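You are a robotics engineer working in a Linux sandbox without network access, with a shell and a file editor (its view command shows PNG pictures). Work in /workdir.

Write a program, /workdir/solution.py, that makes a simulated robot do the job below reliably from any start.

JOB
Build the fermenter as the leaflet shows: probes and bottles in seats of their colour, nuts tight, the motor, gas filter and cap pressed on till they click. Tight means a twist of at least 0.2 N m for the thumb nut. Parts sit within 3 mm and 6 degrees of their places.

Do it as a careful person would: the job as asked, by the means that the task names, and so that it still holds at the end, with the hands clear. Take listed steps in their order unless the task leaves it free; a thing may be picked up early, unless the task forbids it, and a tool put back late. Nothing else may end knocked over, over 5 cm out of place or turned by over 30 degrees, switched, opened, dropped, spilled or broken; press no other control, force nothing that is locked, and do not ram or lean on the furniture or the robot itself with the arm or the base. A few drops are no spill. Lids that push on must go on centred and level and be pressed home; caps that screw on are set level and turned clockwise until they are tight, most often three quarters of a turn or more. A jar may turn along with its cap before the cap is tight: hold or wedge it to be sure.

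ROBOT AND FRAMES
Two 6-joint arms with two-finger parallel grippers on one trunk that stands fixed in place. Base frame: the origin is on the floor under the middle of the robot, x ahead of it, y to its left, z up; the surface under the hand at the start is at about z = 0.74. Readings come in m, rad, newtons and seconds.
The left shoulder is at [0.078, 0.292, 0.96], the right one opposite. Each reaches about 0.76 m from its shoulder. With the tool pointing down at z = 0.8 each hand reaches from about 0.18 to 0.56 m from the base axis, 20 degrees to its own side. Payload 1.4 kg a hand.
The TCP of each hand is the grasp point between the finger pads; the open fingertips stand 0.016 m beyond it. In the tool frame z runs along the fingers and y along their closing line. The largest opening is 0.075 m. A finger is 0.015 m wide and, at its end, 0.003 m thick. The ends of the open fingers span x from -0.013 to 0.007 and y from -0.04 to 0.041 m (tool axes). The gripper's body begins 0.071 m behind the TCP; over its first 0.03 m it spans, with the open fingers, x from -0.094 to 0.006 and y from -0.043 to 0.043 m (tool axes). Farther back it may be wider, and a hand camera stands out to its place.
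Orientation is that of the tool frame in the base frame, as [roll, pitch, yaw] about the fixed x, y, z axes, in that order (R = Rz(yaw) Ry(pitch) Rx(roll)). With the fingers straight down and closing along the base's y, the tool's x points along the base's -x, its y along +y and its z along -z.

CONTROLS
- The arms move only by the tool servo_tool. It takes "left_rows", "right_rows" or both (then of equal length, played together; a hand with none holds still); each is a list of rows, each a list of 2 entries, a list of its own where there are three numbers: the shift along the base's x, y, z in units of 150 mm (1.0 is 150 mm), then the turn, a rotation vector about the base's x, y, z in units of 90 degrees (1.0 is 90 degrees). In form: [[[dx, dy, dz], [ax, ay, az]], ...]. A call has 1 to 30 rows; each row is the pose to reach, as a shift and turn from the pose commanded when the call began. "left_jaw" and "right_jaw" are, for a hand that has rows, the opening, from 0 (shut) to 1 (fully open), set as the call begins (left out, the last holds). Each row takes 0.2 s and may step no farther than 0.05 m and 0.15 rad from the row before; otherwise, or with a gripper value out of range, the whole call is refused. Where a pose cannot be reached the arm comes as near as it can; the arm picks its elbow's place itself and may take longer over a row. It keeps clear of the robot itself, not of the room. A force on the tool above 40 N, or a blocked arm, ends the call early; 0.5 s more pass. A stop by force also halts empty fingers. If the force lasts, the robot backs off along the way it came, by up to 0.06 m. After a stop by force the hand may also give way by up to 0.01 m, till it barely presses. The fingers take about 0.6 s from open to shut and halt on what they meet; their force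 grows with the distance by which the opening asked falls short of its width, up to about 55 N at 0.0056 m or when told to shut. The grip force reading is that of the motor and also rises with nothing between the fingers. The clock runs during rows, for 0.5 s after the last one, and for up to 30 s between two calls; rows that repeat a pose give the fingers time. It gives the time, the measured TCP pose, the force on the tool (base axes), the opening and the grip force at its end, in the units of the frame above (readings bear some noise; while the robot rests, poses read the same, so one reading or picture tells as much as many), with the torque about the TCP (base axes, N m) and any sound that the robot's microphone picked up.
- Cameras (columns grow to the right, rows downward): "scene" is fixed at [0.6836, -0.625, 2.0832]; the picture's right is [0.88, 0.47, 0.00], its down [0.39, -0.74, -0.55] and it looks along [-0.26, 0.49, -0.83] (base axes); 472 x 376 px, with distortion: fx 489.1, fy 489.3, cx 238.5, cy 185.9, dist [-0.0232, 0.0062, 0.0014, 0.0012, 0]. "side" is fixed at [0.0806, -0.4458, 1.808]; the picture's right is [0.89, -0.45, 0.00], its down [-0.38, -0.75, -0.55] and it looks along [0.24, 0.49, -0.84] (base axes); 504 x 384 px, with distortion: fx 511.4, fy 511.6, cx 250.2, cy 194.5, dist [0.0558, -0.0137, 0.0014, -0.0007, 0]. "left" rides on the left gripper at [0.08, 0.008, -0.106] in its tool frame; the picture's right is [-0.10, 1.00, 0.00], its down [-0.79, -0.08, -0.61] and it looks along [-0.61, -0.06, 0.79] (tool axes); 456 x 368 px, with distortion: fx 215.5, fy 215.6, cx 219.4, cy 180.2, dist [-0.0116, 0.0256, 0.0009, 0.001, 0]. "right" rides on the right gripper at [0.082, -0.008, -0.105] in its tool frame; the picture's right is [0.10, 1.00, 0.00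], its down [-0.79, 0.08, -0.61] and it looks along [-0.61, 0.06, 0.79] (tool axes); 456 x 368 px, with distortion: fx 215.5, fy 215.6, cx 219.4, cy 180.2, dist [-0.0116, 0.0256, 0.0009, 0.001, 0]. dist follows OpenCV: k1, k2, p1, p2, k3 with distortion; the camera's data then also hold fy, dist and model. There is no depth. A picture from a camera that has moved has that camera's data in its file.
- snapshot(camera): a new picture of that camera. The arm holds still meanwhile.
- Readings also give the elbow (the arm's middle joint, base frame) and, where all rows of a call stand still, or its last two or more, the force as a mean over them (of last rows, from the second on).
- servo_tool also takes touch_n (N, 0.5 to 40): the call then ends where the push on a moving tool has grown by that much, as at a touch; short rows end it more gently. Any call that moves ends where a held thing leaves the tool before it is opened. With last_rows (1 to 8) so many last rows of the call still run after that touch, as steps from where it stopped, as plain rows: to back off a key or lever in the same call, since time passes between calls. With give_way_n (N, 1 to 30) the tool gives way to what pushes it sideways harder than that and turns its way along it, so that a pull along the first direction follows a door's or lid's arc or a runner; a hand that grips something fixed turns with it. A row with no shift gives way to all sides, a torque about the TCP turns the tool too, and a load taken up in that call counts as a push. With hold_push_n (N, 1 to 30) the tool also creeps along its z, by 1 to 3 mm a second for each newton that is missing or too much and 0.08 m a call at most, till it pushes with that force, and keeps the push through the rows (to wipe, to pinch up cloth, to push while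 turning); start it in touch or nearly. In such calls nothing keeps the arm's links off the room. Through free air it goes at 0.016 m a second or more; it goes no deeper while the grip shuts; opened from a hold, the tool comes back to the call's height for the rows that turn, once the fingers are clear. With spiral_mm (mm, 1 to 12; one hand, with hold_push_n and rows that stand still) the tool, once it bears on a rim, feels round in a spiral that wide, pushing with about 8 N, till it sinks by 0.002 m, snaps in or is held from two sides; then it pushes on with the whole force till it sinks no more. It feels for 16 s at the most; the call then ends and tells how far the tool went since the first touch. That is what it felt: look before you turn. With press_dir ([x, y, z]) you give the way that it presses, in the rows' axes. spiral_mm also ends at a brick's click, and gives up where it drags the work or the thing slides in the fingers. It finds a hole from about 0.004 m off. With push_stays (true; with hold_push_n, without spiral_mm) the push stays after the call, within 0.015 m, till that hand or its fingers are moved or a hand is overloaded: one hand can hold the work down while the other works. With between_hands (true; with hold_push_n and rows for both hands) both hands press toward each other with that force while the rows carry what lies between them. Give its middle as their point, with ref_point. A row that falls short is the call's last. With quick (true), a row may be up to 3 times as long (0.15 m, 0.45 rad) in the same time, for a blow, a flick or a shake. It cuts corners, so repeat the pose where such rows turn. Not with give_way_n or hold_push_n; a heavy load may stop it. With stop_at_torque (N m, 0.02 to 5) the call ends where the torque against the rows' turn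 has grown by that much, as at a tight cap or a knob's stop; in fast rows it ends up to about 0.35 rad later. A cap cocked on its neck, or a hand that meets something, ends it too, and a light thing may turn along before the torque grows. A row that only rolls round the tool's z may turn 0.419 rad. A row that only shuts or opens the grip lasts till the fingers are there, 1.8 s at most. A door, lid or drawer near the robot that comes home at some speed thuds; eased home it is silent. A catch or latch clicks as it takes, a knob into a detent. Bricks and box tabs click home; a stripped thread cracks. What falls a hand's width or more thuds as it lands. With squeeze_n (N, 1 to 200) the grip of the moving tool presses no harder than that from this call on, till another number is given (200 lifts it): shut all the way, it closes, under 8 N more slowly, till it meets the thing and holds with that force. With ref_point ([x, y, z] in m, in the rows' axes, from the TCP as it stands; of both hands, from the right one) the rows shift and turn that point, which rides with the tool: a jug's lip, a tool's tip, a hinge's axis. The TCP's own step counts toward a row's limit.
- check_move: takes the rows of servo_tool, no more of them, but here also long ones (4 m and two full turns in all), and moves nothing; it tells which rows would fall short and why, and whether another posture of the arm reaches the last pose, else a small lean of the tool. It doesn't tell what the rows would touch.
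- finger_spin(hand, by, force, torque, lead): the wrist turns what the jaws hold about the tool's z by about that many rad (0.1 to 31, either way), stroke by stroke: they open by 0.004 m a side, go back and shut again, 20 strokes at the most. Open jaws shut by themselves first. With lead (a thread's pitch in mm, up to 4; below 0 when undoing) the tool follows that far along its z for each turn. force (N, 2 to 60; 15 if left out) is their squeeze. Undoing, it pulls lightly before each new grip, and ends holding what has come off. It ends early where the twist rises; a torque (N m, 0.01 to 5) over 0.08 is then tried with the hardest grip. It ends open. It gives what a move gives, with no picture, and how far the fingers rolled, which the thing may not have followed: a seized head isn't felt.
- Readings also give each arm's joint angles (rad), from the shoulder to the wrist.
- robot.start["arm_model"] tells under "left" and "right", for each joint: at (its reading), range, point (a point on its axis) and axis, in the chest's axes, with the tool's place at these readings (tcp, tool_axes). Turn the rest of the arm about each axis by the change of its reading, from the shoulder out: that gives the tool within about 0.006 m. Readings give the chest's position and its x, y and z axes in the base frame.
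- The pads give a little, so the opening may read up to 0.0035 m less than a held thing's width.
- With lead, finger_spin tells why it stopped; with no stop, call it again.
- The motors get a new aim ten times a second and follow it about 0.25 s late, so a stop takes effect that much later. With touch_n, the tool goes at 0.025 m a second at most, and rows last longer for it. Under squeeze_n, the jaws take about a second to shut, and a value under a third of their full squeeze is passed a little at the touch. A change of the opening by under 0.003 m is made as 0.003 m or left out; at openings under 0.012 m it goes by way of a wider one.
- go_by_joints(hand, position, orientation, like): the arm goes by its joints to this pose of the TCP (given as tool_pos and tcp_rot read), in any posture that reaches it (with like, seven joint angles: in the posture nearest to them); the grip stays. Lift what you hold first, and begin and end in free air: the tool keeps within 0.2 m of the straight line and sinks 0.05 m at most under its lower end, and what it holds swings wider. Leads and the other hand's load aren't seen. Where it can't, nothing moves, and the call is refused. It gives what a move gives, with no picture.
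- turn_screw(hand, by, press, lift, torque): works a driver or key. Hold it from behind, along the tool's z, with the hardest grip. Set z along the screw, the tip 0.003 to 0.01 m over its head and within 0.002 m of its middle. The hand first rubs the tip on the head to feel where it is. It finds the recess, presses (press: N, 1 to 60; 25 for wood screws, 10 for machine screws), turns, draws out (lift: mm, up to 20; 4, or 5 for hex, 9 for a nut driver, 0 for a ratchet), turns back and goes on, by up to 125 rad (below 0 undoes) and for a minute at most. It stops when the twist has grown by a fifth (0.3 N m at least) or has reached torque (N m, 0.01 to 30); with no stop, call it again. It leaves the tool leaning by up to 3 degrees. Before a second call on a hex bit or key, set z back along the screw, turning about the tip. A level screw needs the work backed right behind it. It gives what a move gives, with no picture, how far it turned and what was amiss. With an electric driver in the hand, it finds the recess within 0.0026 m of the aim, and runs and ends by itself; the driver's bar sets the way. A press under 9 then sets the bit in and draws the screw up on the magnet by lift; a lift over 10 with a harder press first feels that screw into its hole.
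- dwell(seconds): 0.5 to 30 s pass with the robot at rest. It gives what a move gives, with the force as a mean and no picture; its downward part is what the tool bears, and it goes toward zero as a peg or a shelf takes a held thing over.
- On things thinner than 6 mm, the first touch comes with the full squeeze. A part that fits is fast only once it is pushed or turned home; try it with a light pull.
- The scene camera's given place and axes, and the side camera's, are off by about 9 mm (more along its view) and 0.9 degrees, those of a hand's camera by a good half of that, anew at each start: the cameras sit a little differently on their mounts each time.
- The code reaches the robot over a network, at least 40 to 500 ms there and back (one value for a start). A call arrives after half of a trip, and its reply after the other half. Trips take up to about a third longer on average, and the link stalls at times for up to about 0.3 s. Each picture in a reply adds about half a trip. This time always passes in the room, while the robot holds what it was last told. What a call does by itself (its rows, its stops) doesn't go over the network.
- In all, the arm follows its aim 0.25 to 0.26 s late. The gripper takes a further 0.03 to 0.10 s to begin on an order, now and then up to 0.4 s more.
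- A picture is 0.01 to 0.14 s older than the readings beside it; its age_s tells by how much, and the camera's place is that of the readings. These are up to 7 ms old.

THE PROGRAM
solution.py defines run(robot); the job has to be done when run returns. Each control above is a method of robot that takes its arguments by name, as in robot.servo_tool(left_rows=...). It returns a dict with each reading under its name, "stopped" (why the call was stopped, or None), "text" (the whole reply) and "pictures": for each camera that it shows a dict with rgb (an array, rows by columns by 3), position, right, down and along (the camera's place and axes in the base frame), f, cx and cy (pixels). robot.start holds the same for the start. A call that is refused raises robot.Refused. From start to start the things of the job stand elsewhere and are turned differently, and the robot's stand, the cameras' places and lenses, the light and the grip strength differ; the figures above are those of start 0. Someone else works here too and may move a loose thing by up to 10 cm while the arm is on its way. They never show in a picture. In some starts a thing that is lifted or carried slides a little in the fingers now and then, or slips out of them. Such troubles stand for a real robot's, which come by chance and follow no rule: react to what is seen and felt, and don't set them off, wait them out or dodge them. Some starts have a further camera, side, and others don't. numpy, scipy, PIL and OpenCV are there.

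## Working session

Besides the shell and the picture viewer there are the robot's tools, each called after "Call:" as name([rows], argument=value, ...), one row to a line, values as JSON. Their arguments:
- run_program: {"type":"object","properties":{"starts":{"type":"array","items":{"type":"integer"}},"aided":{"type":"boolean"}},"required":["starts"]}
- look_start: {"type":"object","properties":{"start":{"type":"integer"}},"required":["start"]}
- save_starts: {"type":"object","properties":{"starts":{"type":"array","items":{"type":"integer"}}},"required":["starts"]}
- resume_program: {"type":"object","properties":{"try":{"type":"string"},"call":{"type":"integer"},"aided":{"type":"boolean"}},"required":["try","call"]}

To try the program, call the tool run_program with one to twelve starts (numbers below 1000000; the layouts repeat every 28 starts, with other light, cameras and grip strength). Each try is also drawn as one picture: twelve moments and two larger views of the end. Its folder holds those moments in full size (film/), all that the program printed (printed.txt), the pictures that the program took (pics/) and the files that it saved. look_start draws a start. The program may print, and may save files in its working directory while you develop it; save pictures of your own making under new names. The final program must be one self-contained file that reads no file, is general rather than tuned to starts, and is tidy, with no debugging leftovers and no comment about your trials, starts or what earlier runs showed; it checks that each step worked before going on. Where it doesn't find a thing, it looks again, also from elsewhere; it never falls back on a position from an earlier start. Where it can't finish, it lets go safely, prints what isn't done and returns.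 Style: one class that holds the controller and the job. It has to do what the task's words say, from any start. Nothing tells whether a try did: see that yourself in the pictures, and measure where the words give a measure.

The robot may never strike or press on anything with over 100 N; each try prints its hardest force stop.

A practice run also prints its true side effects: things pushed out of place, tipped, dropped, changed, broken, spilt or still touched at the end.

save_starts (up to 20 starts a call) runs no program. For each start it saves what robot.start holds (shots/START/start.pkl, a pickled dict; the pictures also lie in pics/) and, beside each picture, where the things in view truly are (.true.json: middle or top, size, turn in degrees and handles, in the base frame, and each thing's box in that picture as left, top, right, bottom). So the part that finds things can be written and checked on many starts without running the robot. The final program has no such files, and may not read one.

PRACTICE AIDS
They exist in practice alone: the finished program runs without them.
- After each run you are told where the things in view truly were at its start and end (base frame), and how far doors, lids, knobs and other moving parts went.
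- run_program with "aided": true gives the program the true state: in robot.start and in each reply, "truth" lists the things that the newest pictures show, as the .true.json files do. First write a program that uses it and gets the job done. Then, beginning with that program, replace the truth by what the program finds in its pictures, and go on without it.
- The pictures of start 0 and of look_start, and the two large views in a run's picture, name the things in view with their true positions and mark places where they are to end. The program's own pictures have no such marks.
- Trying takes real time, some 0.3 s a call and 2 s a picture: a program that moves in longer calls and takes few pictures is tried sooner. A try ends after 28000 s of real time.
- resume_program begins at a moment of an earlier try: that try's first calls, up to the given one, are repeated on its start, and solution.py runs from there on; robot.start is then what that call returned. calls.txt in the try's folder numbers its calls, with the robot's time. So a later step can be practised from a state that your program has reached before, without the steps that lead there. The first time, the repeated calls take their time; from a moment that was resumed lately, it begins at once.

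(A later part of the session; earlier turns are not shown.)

View /workdir/v/a.png

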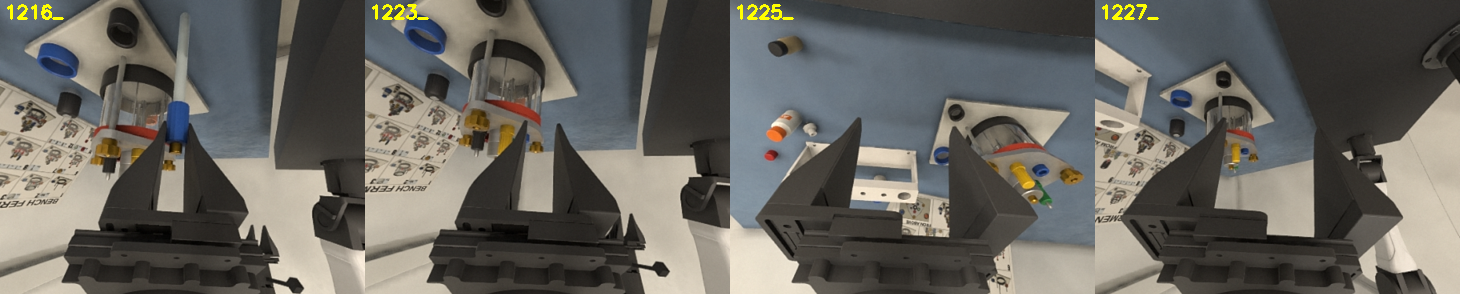

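```bash
cd /workdir; wc -l src/*.py; cat src/i_job.py
```

```text
    21 src/a_head.py
   162 src/b_math.py
    30 src/c_paints.py
   490 src/d_vision.py
   259 src/e_parts.py
   179 src/f_state.py
   181 src/g_motion.py
   222 src/h_search.py
   661 src/i_job.py
  2205 total

    # ------------------------------------------------------------ planning

    def named(self, name):
        return next(thing for thing in self.things if thing.name == name)

    def home_berth(self, thing):
        part = thing.part
        return make_berth(self.named(part.parent), pose(part.seat), part.gates, part.clear, home=True)

    def final_frame(self, thing):
        part = thing.part
        return self.final_frame(self.named(part.parent)) @ pose(part.seat) if part else frame_of(thing)

    def rack_berths(self, thing):
        taken = [other.local[1, 3] for other in self.parts if other.known and other.parent is self.rack]
        holes = [hole * MM for hole in ([WIDE_HOLE] if thing.name == "stirrer" else RACK_HOLES)]
        gates = [(height, RACK_TOP * MM) for height, _ in thing.part.gates]
        return [make_berth(self.rack, pose((0, hole, RACK_TOP * MM - thing.part.hangs)), gates)
                for hole in holes if all(abs(hole - y) > 20 * MM for y in taken)]

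    def table_berths(self, thing, reliefs, attitude=np.eye(4)):
        """Free places on the table: some between the arms and some near the thing."""
        seats = self.random.uniform((-0.2, -0.6, 0), (0.2, 0.55, 0), (1500, 3))
        spots, radius = apply(frame_of(self.base), seats), length(apply(attitude, thing.shape.skin)[:, :2]).max()
        rim = np.array([(*polar(radius * share, angle), 0) for share in (0.5, 1) for angle in range(0, 360, 30)])
        free = heights_at(reliefs[..., -1], spots[:, None] + rim).max(1) < TABLE_Z + MM
        free &= spots[:, 0] - radius > 0.2
        shared = np.max([length(spots - arm.chain.points[0]) for arm in self.arms], 0)
        berths = []
        for distance, count in ((shared, 10), (length(spots - frame_of(thing)[:3, 3]), 6)):
            for _ in range(count):
                if free.any():
                    seat = seats[np.where(free, distance, np.inf).argmin()]
                    free &= length(seats - seat) > 0.04
                    berths.append(make_berth(self.base, pose(seat, UP * self.random.uniform(1.6, 4.7)) @ attitude))
        return berths

    def handling_costs(self, arm, frames, holds, rise, opening, reliefs):
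        """The cost of holding a part at a pose and above it, for each hold and each of some poses."""
        tools = (frames @ holds[:, None]).reshape(-1, 4, 4)
        costs = np.where((tools[:, 2, 2] < 0.05) & (abs(tools[:, 2, 1]) < 0.45), 0, np.inf)
        for lift in (rise, 0, rise / 2):
            left = np.flatnonzero(np.isfinite(costs))
            if len(left):
                here = self.awkwardness(arm, lifted(tools[left], lift), opening, reliefs)
                costs[left] = np.maximum(costs[left], here)
        return costs.reshape(len(holds), len(frames))

    def berthing_costs(self, arm, thing, berth, holds, reliefs, width=None):
        part = thing.part
        spins, drop = SPINS[:1] if berth.home and part.keyed else SPINS, part.drop * berth.home
        return self.handling_costs(arm, raised(frame_of(berth), drop) @ hinge(UP, spins), holds, berth.rise - drop,
                                   (width or part.width) + part.release, reliefs)

    def rise_from_rest(self, thing):
        """How far a thing has to be lifted to come clear of where it rests."""
        if thing.parent is self.rack:
            return thing.part.hangs + 12 * MM
        home = self.home_berth(thing)
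        if home.parent.known and length(self.place_in(home, thing)[:2]) < 10 * MM:
            return home.rise
        return 30 * MM

    def takings(self, thing, frame, rise, reliefs, waist=None, cramped=False):
        """For each arm and hold, the least cost of taking a thing at a pose, and the turn about it that does so.
        In a cramped place the fingers open less, and may come at a small thing aslant."""
        part = thing.part
        (holds, drawbacks), (pinch, width) = grips(part, is_upright(frame), waist), waist or (part.pinch, part.width)
        spins = np.arange(0, 360, 360 if part.keyed else 7.5 if cramped else 15)
        slants = np.arange(-24, 25, 8) if cramped and thing.shape.reach < 30 * MM else [0]
        spins, slants = np.transpose(list(itertools.product(spins, slants)))
        turns = hinge(UP, spins * DEG) @ hinge((1, 0, 0), slants * DEG, UP * pinch)
        opening = width + (min(part.spare, 9 * MM) if cramped else part.spare)
        costs = np.array([self.handling_costs(arm, frame @ turns, holds, rise, opening, reliefs) for arm in self.arms])
        costs += drawbacks[:, None] + np.square(slants / 12) + 2 * cramped
        costs += self.whim * (1 + np.cos(3 * spins * DEG + self.random.uniform(0, 2 * np.pi, (2, 1, 1))))
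        return Record(holds=holds, costs=costs.min(2), cost=costs.min(initial=np.inf), turns=turns[costs.argmin(2)],
                      width=width, opening=opening)

    def takings_from_rest(self, thing, reliefs, waist=None):
        if any(arm.held is thing for arm in self.arms):
            costs = np.array([[0 if arm.held else np.inf] for arm in self.arms])
            return Record(holds=inverse(thing.local)[None], costs=costs, cost=0, turns=hinge(UP, np.zeros((2, 1))),
                          width=thing.width, opening=None)
        place = thing, frame_of(thing), self.rise_from_rest(thing), reliefs, waist
        roomy = self.takings(*place)
        return roomy.cost >= DETOUR_COST and cheapest([roomy, self.takings(*place, cramped=True)]) or roomy

    def best_move(self, thing, takings, berth, reliefs, *further):
        costs = takings.costs.copy()
        for (arm, cost), stop in itertools.product(zip(self.arms, costs), [berth, *further]):
            left = np.isfinite(cost)
            if left.any():
                cost[left] += self.berthing_costs(arm, thing, stop, takings.holds[left], reliefs, takings.width).min(1)
        side, hold = np.unravel_index(costs.argmin(), costs.shape)
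        return Record(cost=costs.min(), arm=self.arms[side], hold=takings.turns[side, hold] @ takings.holds[hold],
                      width=takings.width, opening=takings.opening, berth=berth)

    def plan(self, thing):
        """The arm, the hold and the berth for a thing's next move: home, or where it can be taken anew."""
        reliefs = self.reliefs(thing)
        takings = self.takings_from_rest(thing, reliefs)
        best = self.best_move(thing, takings, self.home_berth(thing), reliefs)
        best = self.plan_detour(thing, takings, reliefs, best)
        fallen = takings.opening and not is_upright(frame_of(thing)) and not thing.part.wall
        if fallen and (takings.cost > 2 * DETOUR_COST or best.cost == np.inf):
            others = [self.takings_from_rest(thing, reliefs, waist) for waist in waists(thing.shape)]
            for takings in sorted(others, key=lambda takings: takings.cost)[:2]:
                best = self.plan_detour(thing, takings, reliefs, best)
        return best

    def plan_detour(self, thing, takings, reliefs, best):
        """Betters a move, if it can, by one that leaves the thing in the rack or on the table, more upright."""
        part, home, uprightness = thing.part, self.home_berth(thing), frame_of(thing)[2, 2]
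        attitudes = [np.eye(4), *part.lies[:1], resting(thing.shape, -20), *part.lies[-1:]]
        least = takings.cost + DETOUR_COST + 2
        for attitude in attitudes[:1 + (uprightness < 0.9) + 2 * (uprightness < -0.5)]:
            if best.cost <= least:
                break
            stands = is_upright(attitude)
            holds = grips(part, stands)[0]
            onward = np.array([self.berthing_costs(arm, thing, home, holds, reliefs).min(1) for arm in self.arms])
            if not stands:
                detours = np.where(holds[:, 2, 2] < -0.5, 3, 6) - 3 * min(attitude[2, 2], 0)
                onward = np.minimum(onward, DETOUR_COST * detours)
            berths = self.rack_berths(thing) if part.hangs and stands else self.table_berths(thing, reliefs, attitude)
            for berth in berths:
                if best.cost < least + onward.min():
                    break
                move = self.best_move(thing, takings, berth, reliefs)
                if move.cost < best.cost:
                    anew = self.takings(thing, frame_of(berth), berth.rise, reliefs)
                    move.cost += DETOUR_COST + min((anew.costs + onward).min(), 15 * DETOUR_COST)
                    best = cheapest([best, move])
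        return best

    def plan_ahead(self, thing):
        """A move out of a place where the growing fermenter would keep the hands from a thing, if that pays."""
        later = self.reliefs(thing, self.parts[:self.parts.index(thing)])
        staying = self.takings_from_rest(thing, later).costs.min()
        if staying < 2 * DETOUR_COST:
            return None
        reliefs = self.reliefs(thing)
        takings = self.takings_from_rest(thing, reliefs)
        if not takings.costs.min() + DETOUR_COST < staying:
            return None
        moves = [self.best_move(thing, takings, berth, reliefs) for berth in self.table_berths(thing, reliefs)]
        for move in moves:
            move.cost += self.takings(thing, frame_of(move.berth), move.berth.rise, later).costs.min()
        return cheapest(move for move in moves if move.cost < staying)

    def plan_fishing(self, nut):
        """A move that sets the tip of a probe into the bore of a nut, and the berth to which it then draws the nut."""
        reliefs, frame, ends = self.reliefs(nut), frame_of(nut), []
        for distance, angle in itertools.product((0.05, 0.08, 0.12, 0.17), range(0, 360, 20)):
            end = pose((*polar(distance, angle), 0)) @ frame
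            if heights_at(reliefs[..., 4], np.linspace(frame, end, 20)[3:, :3, 3]).max() < TABLE_Z + MM:
                berth = make_berth(None, pose((*end[:2, 3], TABLE_Z + 6 * MM)))
                ends.append(Record(berth=berth, cost=self.takings(nut, end, RUNG, reliefs).costs.min() + 40 * distance))
        bore = make_berth(None, pose((*frame[:2, 3], TABLE_Z + 6 * MM)), [(0, TABLE_Z + nut.shape.height)])
        bore.parent, bore.local = nut, inverse(frame) @ bore.local
        moves = []
        for probe in (thing for thing in map(self.named, ("yellow probe", "black tube")) if thing.known):
            reliefs = self.reliefs(probe)
            takings = self.takings_from_rest(probe, reliefs)
            for end in sorted(ends, key=lambda end: end.cost)[:6]:
                move = self.best_move(probe, takings, bore, reliefs, end.berth)
                moves.append(Record(probe=probe, move=move, end=end.berth, cost=move.cost + end.cost))
        return cheapest(moves)

    # ------------------------------------------------------------ taking and putting

    def take(self, thing, move):
        arm, part, rise = move.arm, thing.part, self.rise_from_rest(thing)

        def goal(lift=0.0):
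            return lifted(frame_of(thing) @ move.hold, lift)

        over = self.height_over(thing, goal()) + 14 * MM
        self.travel(arm, goal(over + 22 * MM), move.opening)
        self.look(arm)
        thing.doubted = thing.missed
        require(not thing.missed, "it is not where it was")
        self.check_reach(arm, goal(), 3 * MM)
        if move.opening < move.width + 10 * MM:
            self.slide(arm, goal(over + 3 * MM))
            self.look(arm)
            self.steer(arm, lambda tool: aside_and_above(tool, goal())[:2], 0.7 * MM)
        self.descend(arm, goal(), MM)
        self.set_jaws(arm, 0, SQUEEZE)
        thing.width, arm.grip = move.width, arm.opening
        require(self.is_gripped(arm, thing) and arm.opening < move.width + 3 * MM, "the fingers missed it")
        slip = pose(-PINCH) @ inverse(frame_of(arm.tool)) @ goal() @ pose(PINCH)
        pinch = pose(PINCH + slip[:3, 3] * (1, 0, 1), rotation_vector(slip) * (0, 1, 0))
        grip, rest = move.hold @ pose(PINCH), make_berth(thing.parent, thing.local)
        sway = doubt(0, (0, 60 * part.sways, 0), pose(UP * part.hangs / 2, grip[:3, :3]))
        self.attach(thing, arm.tool, pinch @ inverse(grip), doubt(0.7, (25, 8 if part.sways else 25, 25), grip) + sway)
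        arm.held, thing.play = thing, doubt((3, 0.5, 3), (30, 90, 30), grip)
        self.lift(arm, rest, rise)

    def descend(self, arm, goal, tolerance):
        """Takes the open fingers down to a pose, exactly."""
        def excess():
            return aside_and_above(frame_of(arm.tool), goal)[2]

        self.slide(arm, goal, 7 * MM)
        if abs(excess()) > 1.8 * MM:
            self.dip(arm, PINCH, excess())
        if excess() > 6 * MM:
            self.snags.append(goal)
            raise RuntimeError("the hand met something")
        self.steer(arm, lambda tool: aside_and_above(tool, goal)[:2], tolerance)
        if abs(excess()) > 2.5 * MM:
            self.dip(arm, PINCH, excess())

    def lift(self, arm, rest, rise):
        """Lifts what was just gripped, with its foot through the rack's hole or out from under the trunk if need
        be. If it catches, or begins to roll between the fingers, it is left where it rests."""
        thing, part = arm.held, arm.held.part
        outward = np.clip(0.18 - apply(frame_of(thing), thing.shape.skin)[:, 0].min(), 0, 0.06)
        clear, entry = pose((outward, 0, rise)) @ frame_of(arm.tool), part.hangs - part.foot - RACK_PLATE * MM
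        exits = (self.enter(arm, rest, part.foot, entry, trial, -1) for trial in range(len(TRIALS)))
        if rest.parent is not self.rack or not part.foot or any(exits):
            self.slide(arm, clear, 15 * MM, free=False)
        rolls = part.rolls and arm.grip - arm.opening > (0.15 + self.whim) * MM
        if rolls or clear[2, 3] - frame_of(arm.tool)[2, 3] > 16 * MM:
            self.lower(arm, rest, 0)
            self.snags += [frame_of(arm.tool)] if rolls else []
            self.let_go(arm, rest)
            raise RuntimeError("it rolls between the fingers" if rolls else "it catches on something")
        self.check_hold(arm)

    def height_over(self, thing, tool):
        return apply(frame_of(thing), thing.shape.skin)[:, 2].max() - apply(tool, PINCH)[2]

    def is_gripped(self, arm, thing):
        return arm.opening > max(thing.width - 5 * MM, MM)

    def check_hold(self, arm):
        """Sees that a thing is still held and how it sits in the fingers, even if it has slid or swung far."""
        thing = arm.held
        require(self.is_gripped(arm, thing), "it slipped out of the fingers")
        view = self.look(arm)
        if thing.missed:
            slips = self.random.normal(0, (8 * MM, MM, 8 * MM, 0.15, 0.6, 0.15), (80, 6)) * np.c_[0:1:80j]
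            holds = [pose(PINCH + slip[:3], slip[3:]) @ pose(-PINCH) @ thing.local for slip in slips]
            others = self.scene(view, thing)
< truncated lines 260-373 >
...solve(joint_rates(arm.chain, arm.joints, PINCH).T, (0, 0, -1, 0, 0, 0))
                aim = self.aims_for(arm, arm.joints, np.clip(ways, -1, 1), push)
                with contextlib.suppress(RuntimeError):
                    self.play(arm, [*np.linspace(arm.aim, aim, 4)[1:], aim])
        self.play(arm, [arm.joints])

    def let_go(self, arm, berth):
        thing, part = arm.held, arm.held.part
        fall = self.place_in(berth, thing)[2] if berth.home and part.drop else 0
        local = inverse(frame_of(berth.parent)) @ raised(frame_of(thing), -fall)
        if not berth.gates:
            local = pose((*local[:2, 3], berth.local[2, 3]), berth.local[:3, :3]) @ hinge(UP, berth.spin)
        self.set_jaws(arm, arm.opening + part.release)
        arm.held, thing.placed = None, berth.home
        thing.play = doubt(3, (30, 30, 30 * part.keyed), pose(UP * part.pinch))
        self.attach(thing, berth.parent, local, thing.play / 4)
        if berth.parent.part:
            self.covariance[berth.parent.slot, berth.parent.slot] += doubt((0.5, 0.5, 0.1), 1)
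        self.slide(arm, lifted(frame_of(arm.tool), self.height_over(thing, frame_of(arm.tool)) + 35 * MM), free=False)
        self.look(arm)
        thing.doubted = not berth.home and not (thing.seen and is_upright(local))
        if thing.missed and not berth.home:
            self.lose(thing)

    def stow(self, arm):
        """Puts what a hand holds away, in the rack or else on the table."""
        thing, part, reliefs = arm.held, arm.held.part, self.reliefs()
        attitudes = [*part.lies, np.eye(4)] if part.hangs else [np.eye(4), *part.lies]
        choices = [self.rack_berths(thing)] if part.hangs and not thing.missed else []
        for berths in choices + [self.table_berths(thing, reliefs, attitude) for attitude in attitudes]:
            takings = self.takings_from_rest(thing, reliefs)
            move = cheapest(self.best_move(thing, takings, berth, reliefs) for berth in berths)
            with contextlib.suppress(RuntimeError):
                if move and self.is_gripped(arm, thing):
                    return self.put(arm, move.berth)
            require(arm.held, f"the hand met something over the {thing.name}")
        raise RuntimeError(f"there is no place for the {thing.name}")

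    # ------------------------------------------------------------ the nuts

    def fish(self, nut):
        """Draws a nut that no hand can get at into the open, with the tip of a probe in its bore."""
        fishing = self.plan_fishing(nut)
        require(fishing, "no hand can get at it")
        probe, arm, bore, end = fishing.probe, fishing.move.arm, fishing.move.berth, fishing.end
        self.take(probe, fishing.move)
        self.bring(arm, bore)
        self.check_hold(arm)
        self.thread(arm, bore, lambda: True)
        self.dip(arm, probe.local[:3, 3], self.place_in(bore, probe)[2])
        end.spin = SPINS[(self.spin_costs(arm, end) + 8 * abs(wrap(SPINS - bore.spin))).argmin()]
        self.slide(arm, self.tool_over(end, probe, 0), 6 * MM, free=False)
        drawn = pose((*self.place_in(bore, probe)[:2], 0)) @ frame_of(nut)
        self.attach(nut, self.base, inverse(frame_of(self.base)) @ drawn, doubt((3, 3, 0.3), 1))
        self.slide(arm, raised(frame_of(arm.tool), bore.rise), free=False)
        self.check_hold(arm)
        self.stow(arm)
        self.lose(nut)

    def plan_stroke(self, nut):
        """The arm, the hold and a long clockwise run of spins by which a nut can be turned."""
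        holds, drawbacks = grips(nut.part, True)
        reliefs, strokes, counts = self.reliefs(nut), [], np.arange(1, 13)
        for arm in self.arms:
            for hold, drawback, costs in zip(holds, drawbacks,
                                             self.berthing_costs(arm, nut, self.home_berth(nut), holds, reliefs)):
                for first, spin in enumerate(SPINS):
                    cost = np.maximum.accumulate(np.roll(costs, -first))[counts] + drawback / 2 + 60 / counts
                    sweep = SPINS[counts[cost.argmin()]]
                    strokes.append(Record(cost=cost.min() + arm.parked, arm=arm, hold=hold, middle=spin + sweep / 2,
                                          sweep=sweep))
        require(cheapest(strokes), "no arm can turn it")
        return cheapest(strokes)

    def turn(self, arm, tools, opening=None, **options):
        """Sets the fingers, if an opening is given, then sweeps quickly through some tool poses."""
        path = self.joints_for(arm, tools)
        aims = self.aims_for(arm, path, np.clip(np.gradient(path, axis=0) / 0.0008, -1, 1))
        pause = [self.aims_for(arm, arm.joints)] * (0 if opening is None else 2)
        self.play(arm, [*pause, *aims, aims[-1], aims[-1]], opening, quick=True, **options)

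    def screw(self, nut, turns, pace, squeeze):
        """Turns a nut clockwise stroke by stroke, feeling its twist after each angle of pace. Returns whether it
        became tight: the twist, of which the wrist's friction makes up to 0.1 N m, is high or stays fairly high."""
        stroke, berth = self.plan_stroke(nut), self.home_berth(nut)
        arm, opening = stroke.arm, nut.part.width + 12 * MM
        strokes = int(np.ceil(2 * np.pi * turns / stroke.sweep))
        first, last = stroke.middle + np.pi * turns / strokes * np.array([1, -1])

        def tools(start, end):
            spins = np.linspace(start, end, int(abs(end - start) / 0.36) + 2)
            return raised(frame_of(berth), self.place_in(berth, nut)[2]) @ hinge(UP, spins) @ stroke.hold

        self.travel(arm, raised(tools(first, last)[0], 30 * MM), opening)
        self.look(arm)
        self.slide(arm, tools(first, last)[0], 7 * MM)
        spin, twists, tight = first, [0], False
        while strokes and not tight:
            if spin == last:
                self.turn(arm, tools(last, first), opening, squeeze_n=200)
                spin = first
            end = spin - pace if spin - last > 1.4 * pace else last
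            self.turn(arm, tools(spin, end), 0 if spin == first else None, squeeze_n=squeeze)
            nut.local = raised(nut.local, THREAD_PITCH * (end - spin) / (2 * np.pi))
            twists.append(arm.moment[2])
            tight = twists[-1] > TIGHT_TWIST or sum(twist > SLIPPING_TWIST for twist in twists[-8:]) > 5
            spin, strokes = end, strokes - (end == last)
            pace = 0.18 if twists[-1] > 0.16 and pace < 1 else pace
        self.set_jaws(arm, opening)
        self.slide(arm, raised(frame_of(arm.tool), 30 * MM), free=False)
        self.covariance[nut.slot, nut.slot] += doubt((0.3, 0.3, 2), 5)
        self.look(arm)
        return tight

    def run_down(self, nut):
        """Runs a nut down till it nearly meets the head, which one tight nut alone would tip."""
        for _ in range(4):
            gap = self.place_in(self.home_berth(nut), nut)[2] + THREAD_LENGTH
            if gap < 2 * MM:
                return
            self.screw(nut, min(gap, THREAD_LENGTH) / THREAD_PITCH - 0.35, np.inf, 15)
        raise RuntimeError("it does not run down its thread")

    def tighten(self, nuts):
        """Tightens the nuts in turn, and once more since each eases the others."""
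        for pace, nut in itertools.product((0.45, 0.18), nuts):
            require(self.screw(nut, 3, pace, SQUEEZE), "it does not get tight")

    # ------------------------------------------------------------ the job

    def lose(self, thing):
        self.attach(thing, self.base, inverse(frame_of(self.base)) @ frame_of(thing), 0)
        thing.known = False

    def recover(self, thing, afresh):
        """Gets the hands clear after a mishap and sees whether a thing is still held, still in its place, or lost.
        One that is held oddly, or is to be taken afresh, is put down."""
        for arm in self.arms:
            if arm.held and not self.is_gripped(arm, arm.held):
                self.lose(arm.held)
                arm.held = None
            if not arm.parked and not arm.held:
                self.withdraw(arm, thing)
            if not arm.parked:
                self.look(arm)
                if thing.known and not thing.seen and not thing.placed and not arm.held:
                    self.lose(thing)
            if arm.held and (afresh or arm.held is not thing or thing.missed):
                self.stow(arm)

    def withdraw(self, arm, thing=None):
        """Opens a hand a little and lifts it off a thing."""
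        self.set_jaws(arm, min(arm.opening + 5 * MM, FULL_OPENING))
        rungs = self.ladder(arm, frame_of(arm.tool), arm.opening, self.reliefs(thing))[0]
        self.glide(arm, rungs[:3], 20 * MM, free=False)

    def persist(self, thing, action):
        """Does something to a thing. Whenever it goes wrong, starts over from what the cameras show, a little
        differently each time."""
        for attempt in range(ATTEMPTS):
            self.whim = max(attempt - 1, 0) / 2
            try:
                if attempt:
                    self.recover(thing, attempt % 2 == 0)
                return action(thing)
            except self.troubles as trouble:
                print(f"{thing.name}: {trouble}")
        raise RuntimeError(f"gave up on the {thing.name}")

    def carry(self, thing, move):
        if not move.arm.held:
            self.take(thing, move)
        self.put(move.arm, move.berth)

    def set_aside(self, thing):
        if thing.doubted or not thing.known:
            self.search(thing)
        move = self.plan_ahead(thing)
        if move:
            self.carry(thing, move)
        for arm in self.arms:
            if arm.held:
                self.stow(arm)

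    def sits_home(self, thing):
        home = self.home_berth(thing)
        place = inverse(frame_of(home)) @ frame_of(thing)
        miss = apply(place - np.eye(4), thing.shape.centre) / (4.5 * MM, 4.5 * MM, max(home.allowance, 4.5 * MM))
        return length(miss) < 1 and place[2, 2] > np.cos(5 * DEG)

    def check_seat(self, thing):
        """Sees whether a part that was felt to go home still sits there now that the fingers are off it."""
        view = None
        for _ in range(3):
            if not thing.seen:
                view = self.inspect(thing, view)
        thing.placed = self.sits_home(thing) and not thing.missed
        if thing.missed:
            self.lose(thing)

    def centre(self, cage):
        """Centres the cage, which slid the last bit by itself, by spreading the fingers in it one way and across."""
        berth, reliefs, narrow = self.home_berth(cage), self.reliefs(), SPREAD_IN_CAGE - 18 * MM
        tilts = np.arange(-10, 36, 5)
        holds = pose(UP * (cage.shape.height - 12 * MM)) @ pointing(0, tilts * DEG) @ pose(-PINCH)
        costs = np.array([self.handling_costs(arm, frame_of(berth) @ hinge(UP, SPINS), holds, 45 * MM, narrow, reliefs)
                          for arm in self.arms]) + np.square((tilts[:, None] - 8) / 12)
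        pairs = costs.min((0, 1)) + np.roll(costs.min((0, 1)), len(SPINS) // 4)
        require(np.isfinite(pairs.min()), "no hand can reach into it")
        for spin in (pairs.argmin(), pairs.argmin() - len(SPINS) // 4):
            side, tilt = np.unravel_index(costs[..., spin].argmin(), costs.shape[:2])
            arm, hold = self.arms[side], hinge(UP, SPINS[spin]) @ holds[tilt]
            self.travel(arm, raised(frame_of(berth) @ hold, 45 * MM))
            self.set_jaws(arm, narrow)
            self.look(arm)
            self.descend(arm, frame_of(berth) @ hold, MM)
            self.look(arm)
            self.steer(arm, lambda tool: aside_and_above(tool, frame_of(berth) @ hold)[:2], 0.4 * MM)
            self.set_jaws(arm, FULL_OPENING, 10)
            spread = arm.opening
            self.set_jaws(arm, narrow)
            self.slide(arm, raised(frame_of(arm.tool), 45 * MM), free=False)
            require(abs(spread - SPREAD_IN_CAGE) < 5.5 * MM, "the fingers do not feel it around them")
        self.attach(cage, berth.parent, berth.local, doubt(0.7, 5))

    def bring_home(self, thing):
        for _ in range(6):
            if thing.doubted or not thing.known:
                self.search(thing)
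                thing.placed = self.sits_home(thing) and not thing.part.clicks
            if thing.placed:
                return
            move = self.plan(thing)
            if np.isfinite(move.cost):
                self.carry(thing, move)
            else:
                require(thing.name == "nut" and abs(frame_of(thing)[2, 2]) > 0.9, "no arm can bring it to its place")
                self.fish(thing)
            if thing.placed and not thing.part.clicks and not thing.part.drop:
                self.check_seat(thing)
        require(thing.placed, "it does not sit in its place")

    def fit(self, thing):
        self.bring_home(thing)
        if thing.name == "cage":
            self.centre(thing)
        if thing.name == "nut":
            self.run_down(thing)
            nuts = [other for other in self.parts if other.name == "nut"]
            if thing is nuts[-1]:
                self.tighten(nuts)
        thing.done = True

    def prepare(self):
        for arm in self.arms:
            tool = frame_of(arm.tool)
            if tool[2, 3] < 0.98:
                self.slide(arm, raised(tool, 0.99 - tool[2, 3]), 25 * MM)
        for arm in self.arms:
            self.calibrate(arm)
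        self.locate(self.rack)
        self.locate(self.leaflet)
        self.survey(self.things, frame_of(self.base)[:3, 3], (0.33, 0.62), 6, 20)

    def assemble(self):
        for thing in self.parts:
            if thing.name in ("vessel", "head") and not thing.done:
                for other in self.parts[self.parts.index(thing) + 1:]:
                    if other.known and other.parent is self.base:
                        self.persist(other, self.set_aside)
            self.persist(thing, self.fit)

    def retire(self):
        """Puts down whatever is still held and takes both hands clear."""
        for arm in sorted(self.arms, key=lambda arm: not arm.held):
            for _ in range(3):
                with contextlib.suppress(*self.troubles):
                    if arm.held and self.is_gripped(arm, arm.held):
                        self.stow(arm)
            with contextlib.suppress(*self.troubles):
                if arm.held:
                    self.lose(arm.held)
                    arm.held = None
                if not arm.parked:
                    self.withdraw(arm)
                    self.park(arm)

    def build(self):
        try:
            self.prepare()
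            self.assemble()
        except self.troubles as trouble:
            print(f"Stopped: {trouble}")
        self.retire()
        undone = [thing.name for thing in self.parts if not thing.done]
        print("Not done: " + ", ".join(undone) if undone else "The fermenter is built.")


def run(robot):
    Builder(robot).build()
```

```bash
cd /workdir; sed -n 252,382p src/i_job.py
```

```text
            require(unmoved or max(scores) > 0.45, "it does not show in the fingers as it should")
            best = np.argmax(scores) if max(scores) > scores[0] + 0.2 else 0
            if scores[best] > 0.44:
                self.attach(thing, arm.tool, holds[best] @ pose(*fits[best].move.reshape(2, 3)), thing.play / 4)
                self.observe(arm, view, thing)

    def put(self, arm, berth):
        self.bring(arm, berth)
        if berth.gates:
            self.check_hold(arm)
            self.thread(arm, berth, lambda: self.seat(arm, berth))
        else:
            self.look(arm)
            self.seat(arm, berth)
        self.let_go(arm, berth)

    def spin_costs(self, arm, berth):
        """The cost of each spin at which the held part can be set into a berth, with some allowance for its hold."""
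        holds = np.array([raised(inverse(arm.held.local), lift) for lift in (0, 3 * MM)])
        costs = self.berthing_costs(arm, arm.held, berth, holds, self.reliefs()).min(0)
        require(np.isfinite(costs.min()), "it can't be put there as it is held")
        return costs

    def bring(self, arm, berth):
        berth.spin, self.clicked = SPINS[self.spin_costs(arm, berth).argmin()], False
        self.travel(arm, self.tool_over(berth, arm.held, berth.rise))

    def thread(self, arm, berth, finish):
        """Takes the held part through the gates of a berth, the last one again and again till a finish succeeds."""
        for gate in berth.gates:
            entries = (self.enter(arm, berth, *gate, trial) for trial in range(len(TRIALS)))
            require(any(entered and (gate is not berth.gates[-1] or finish()) for entered in entries),
                    "it would not go in")

    def tool_over(self, berth, thing, lift):
        return raised(frame_of(berth), lift) @ hinge(UP, berth.spin) @ inverse(thing.local)

    def place_in(self, berth, thing):
        return (frame_of(thing) - frame_of(berth))[:3, 3]

    def enter(self, arm, berth, height, entry, trial, way=1):
        """Tries to get the held part down (or up) through a narrow place. The wrist aims it, in later trials a
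        little aside or for the height at which it was felt to stop. Then the shoulder alone dips it, since the
        other joints stick exactly where they are."""
        thing = arm.held
        keyed, spot = berth.home and thing.part.keyed, apply(thing.local, UP * height)
        aside, contact = TRIALS[trial] * (1 + self.whim % 1.5), entry + way * berth.felt * (trial % 2)

        def miss(tool):
            place = inverse(frame_of(berth)) @ tool @ thing.local
            sweep = joint_rates(arm.chain, arm.joints, spot)[SHOULDER, :3] @ frame_of(berth)[:3, :3]
            landing = apply(place, UP * height) - sweep * (place[2, 3] - contact) / sweep[2]
            return np.r_[landing[:2] - aside, [0.08 * rotation_vector(place)[2]] * keyed]

        def gap():
            return way * (self.place_in(berth, thing)[2] - entry)

        require(frame_of(thing)[2, 2] > np.cos(20 * DEG), "it has turned in the fingers")
        if not 0 < gap() < 25 * MM or frame_of(thing)[2, 2] < np.cos(3.5 * DEG):
            self.slide(arm, self.tool_over(berth, thing, entry + way * 11 * MM), free=False)
        for tolerance in (2 * MM, 3.5 * MM):
            depth = way * (gap() - 5 * MM - max(berth.felt, 0))
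            if abs(depth) > tolerance:
                self.dip(arm, spot, depth - 2.5 * MM * (depth < 0))
        if way > 0 and trial % 3 < 2 - (trial > 2):
            self.steer(arm, miss, 1.2 * MM, WRIST[:2 + keyed])
            self.check_hold(arm)
        self.steer(arm, miss, thing.part.aim, WRIST[:2 + keyed])
        self.dip(arm, spot, way * (gap() + 7 * MM))
        berth.felt = np.clip(gap() + MM, -4 * MM, 4 * MM)
        return gap() < -2.5 * MM

    def dip(self, arm, spot, depth):
        """Lowers a point of the tool by the shoulder alone."""
        change = -depth / joint_rates(arm.chain, arm.joints, spot)[SHOULDER, 2] * np.eye(6)[SHOULDER]
        shares = np.r_[np.linspace(0, 1, int(abs(depth) / (4 * MM)) + 2)[1:], 1, 1]
        self.play(arm, self.aims_for(arm, arm.joints, np.sign(change)) + np.outer(shares, change))

    def lower(self, arm, berth, lift):
        """Slides the held part down to a lift over a berth, in stages too short for the soft arm to press hard
        on anything. Returns whether the part kept up."""
        height, stage = self.place_in(berth, arm.held)[2], 14 * MM
        while height > lift:
            height, stage = height - stage if height - stage > lift + 5 * MM else lift, 28 * MM
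            goal = self.tool_over(berth, arm.held, height)
            self.slide(arm, goal, 8 * MM, free=False)
            if length(apply(frame_of(arm.tool) - goal, PINCH)) > 9 * MM:
                return False
        return True

    def seat(self, arm, berth):
        """Takes the held part all the way down. Returns whether it got there, and clicked if it should."""
        thing, part = arm.held, arm.held.part
        drop, loose, clicks = (part.drop, part.loose, part.clicks) if berth.home else (0, False, False)
        if not self.lower(arm, berth, drop or 5 * MM * loose):
            return False
        if loose:
            self.check_hold(arm)
            self.steer(arm, lambda tool: (tool @ thing.local - frame_of(berth))[:2, 3], 0.7 * MM)
            if drop:
                return True
            self.slide(arm, raised(frame_of(arm.tool), -self.place_in(berth, thing)[2]), 2 * MM, free=False)
        self.press(arm, FIRM_PUSH if clicks else LIGHT_PUSH if berth.gates else 1.5)
        return self.clicked if clicks else self.place_in(berth, thing)[2] < berth.allowance

    def press(self, arm, force):
        """Pushes the held part straight down, harder each time, up to a force or a click. The soft arm has to
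        be aimed so far beyond the part that the robot may take it for blocked, which does no harm."""
        for push in np.linspace(0, force, int(force / 9) + 2)[1:]:
            if not self.clicked:
                ways = np.linalg.solve(joint_rates(arm.chain, arm.joints, PINCH).T, (0, 0, -1, 0, 0, 0))
                aim = self.aims_for(arm, arm.joints, np.clip(ways, -1, 1), push)
                with contextlib.suppress(RuntimeError):
                    self.play(arm, [*np.linspace(arm.aim, aim, 4)[1:], aim])
        self.play(arm, [arm.joints])

    def let_go(self, arm, berth):
        thing, part = arm.held, arm.held.part
        fall = self.place_in(berth, thing)[2] if berth.home and part.drop else 0
        local = inverse(frame_of(berth.parent)) @ raised(frame_of(thing), -fall)
        if not berth.gates:
            local = pose((*local[:2, 3], berth.local[2, 3]), berth.local[:3, :3]) @ hinge(UP, berth.spin)
        self.set_jaws(arm, arm.opening + part.release)
        arm.held, thing.placed = None, berth.home
        thing.play = doubt(3, (30, 30, 30 * part.keyed), pose(UP * part.pinch))
        self.attach(thing, berth.parent, local, thing.play / 4)
        if berth.parent.part:
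            self.covariance[berth.parent.slot, berth.parent.slot] += doubt((0.5, 0.5, 0.1), 1)
        self.slide(arm, lifted(frame_of(arm.tool), self.height_over(thing, frame_of(arm.tool)) + 35 * MM), free=False)
        self.look(arm)
        thing.doubted = not berth.home and not (thing.seen and is_upright(local))
```

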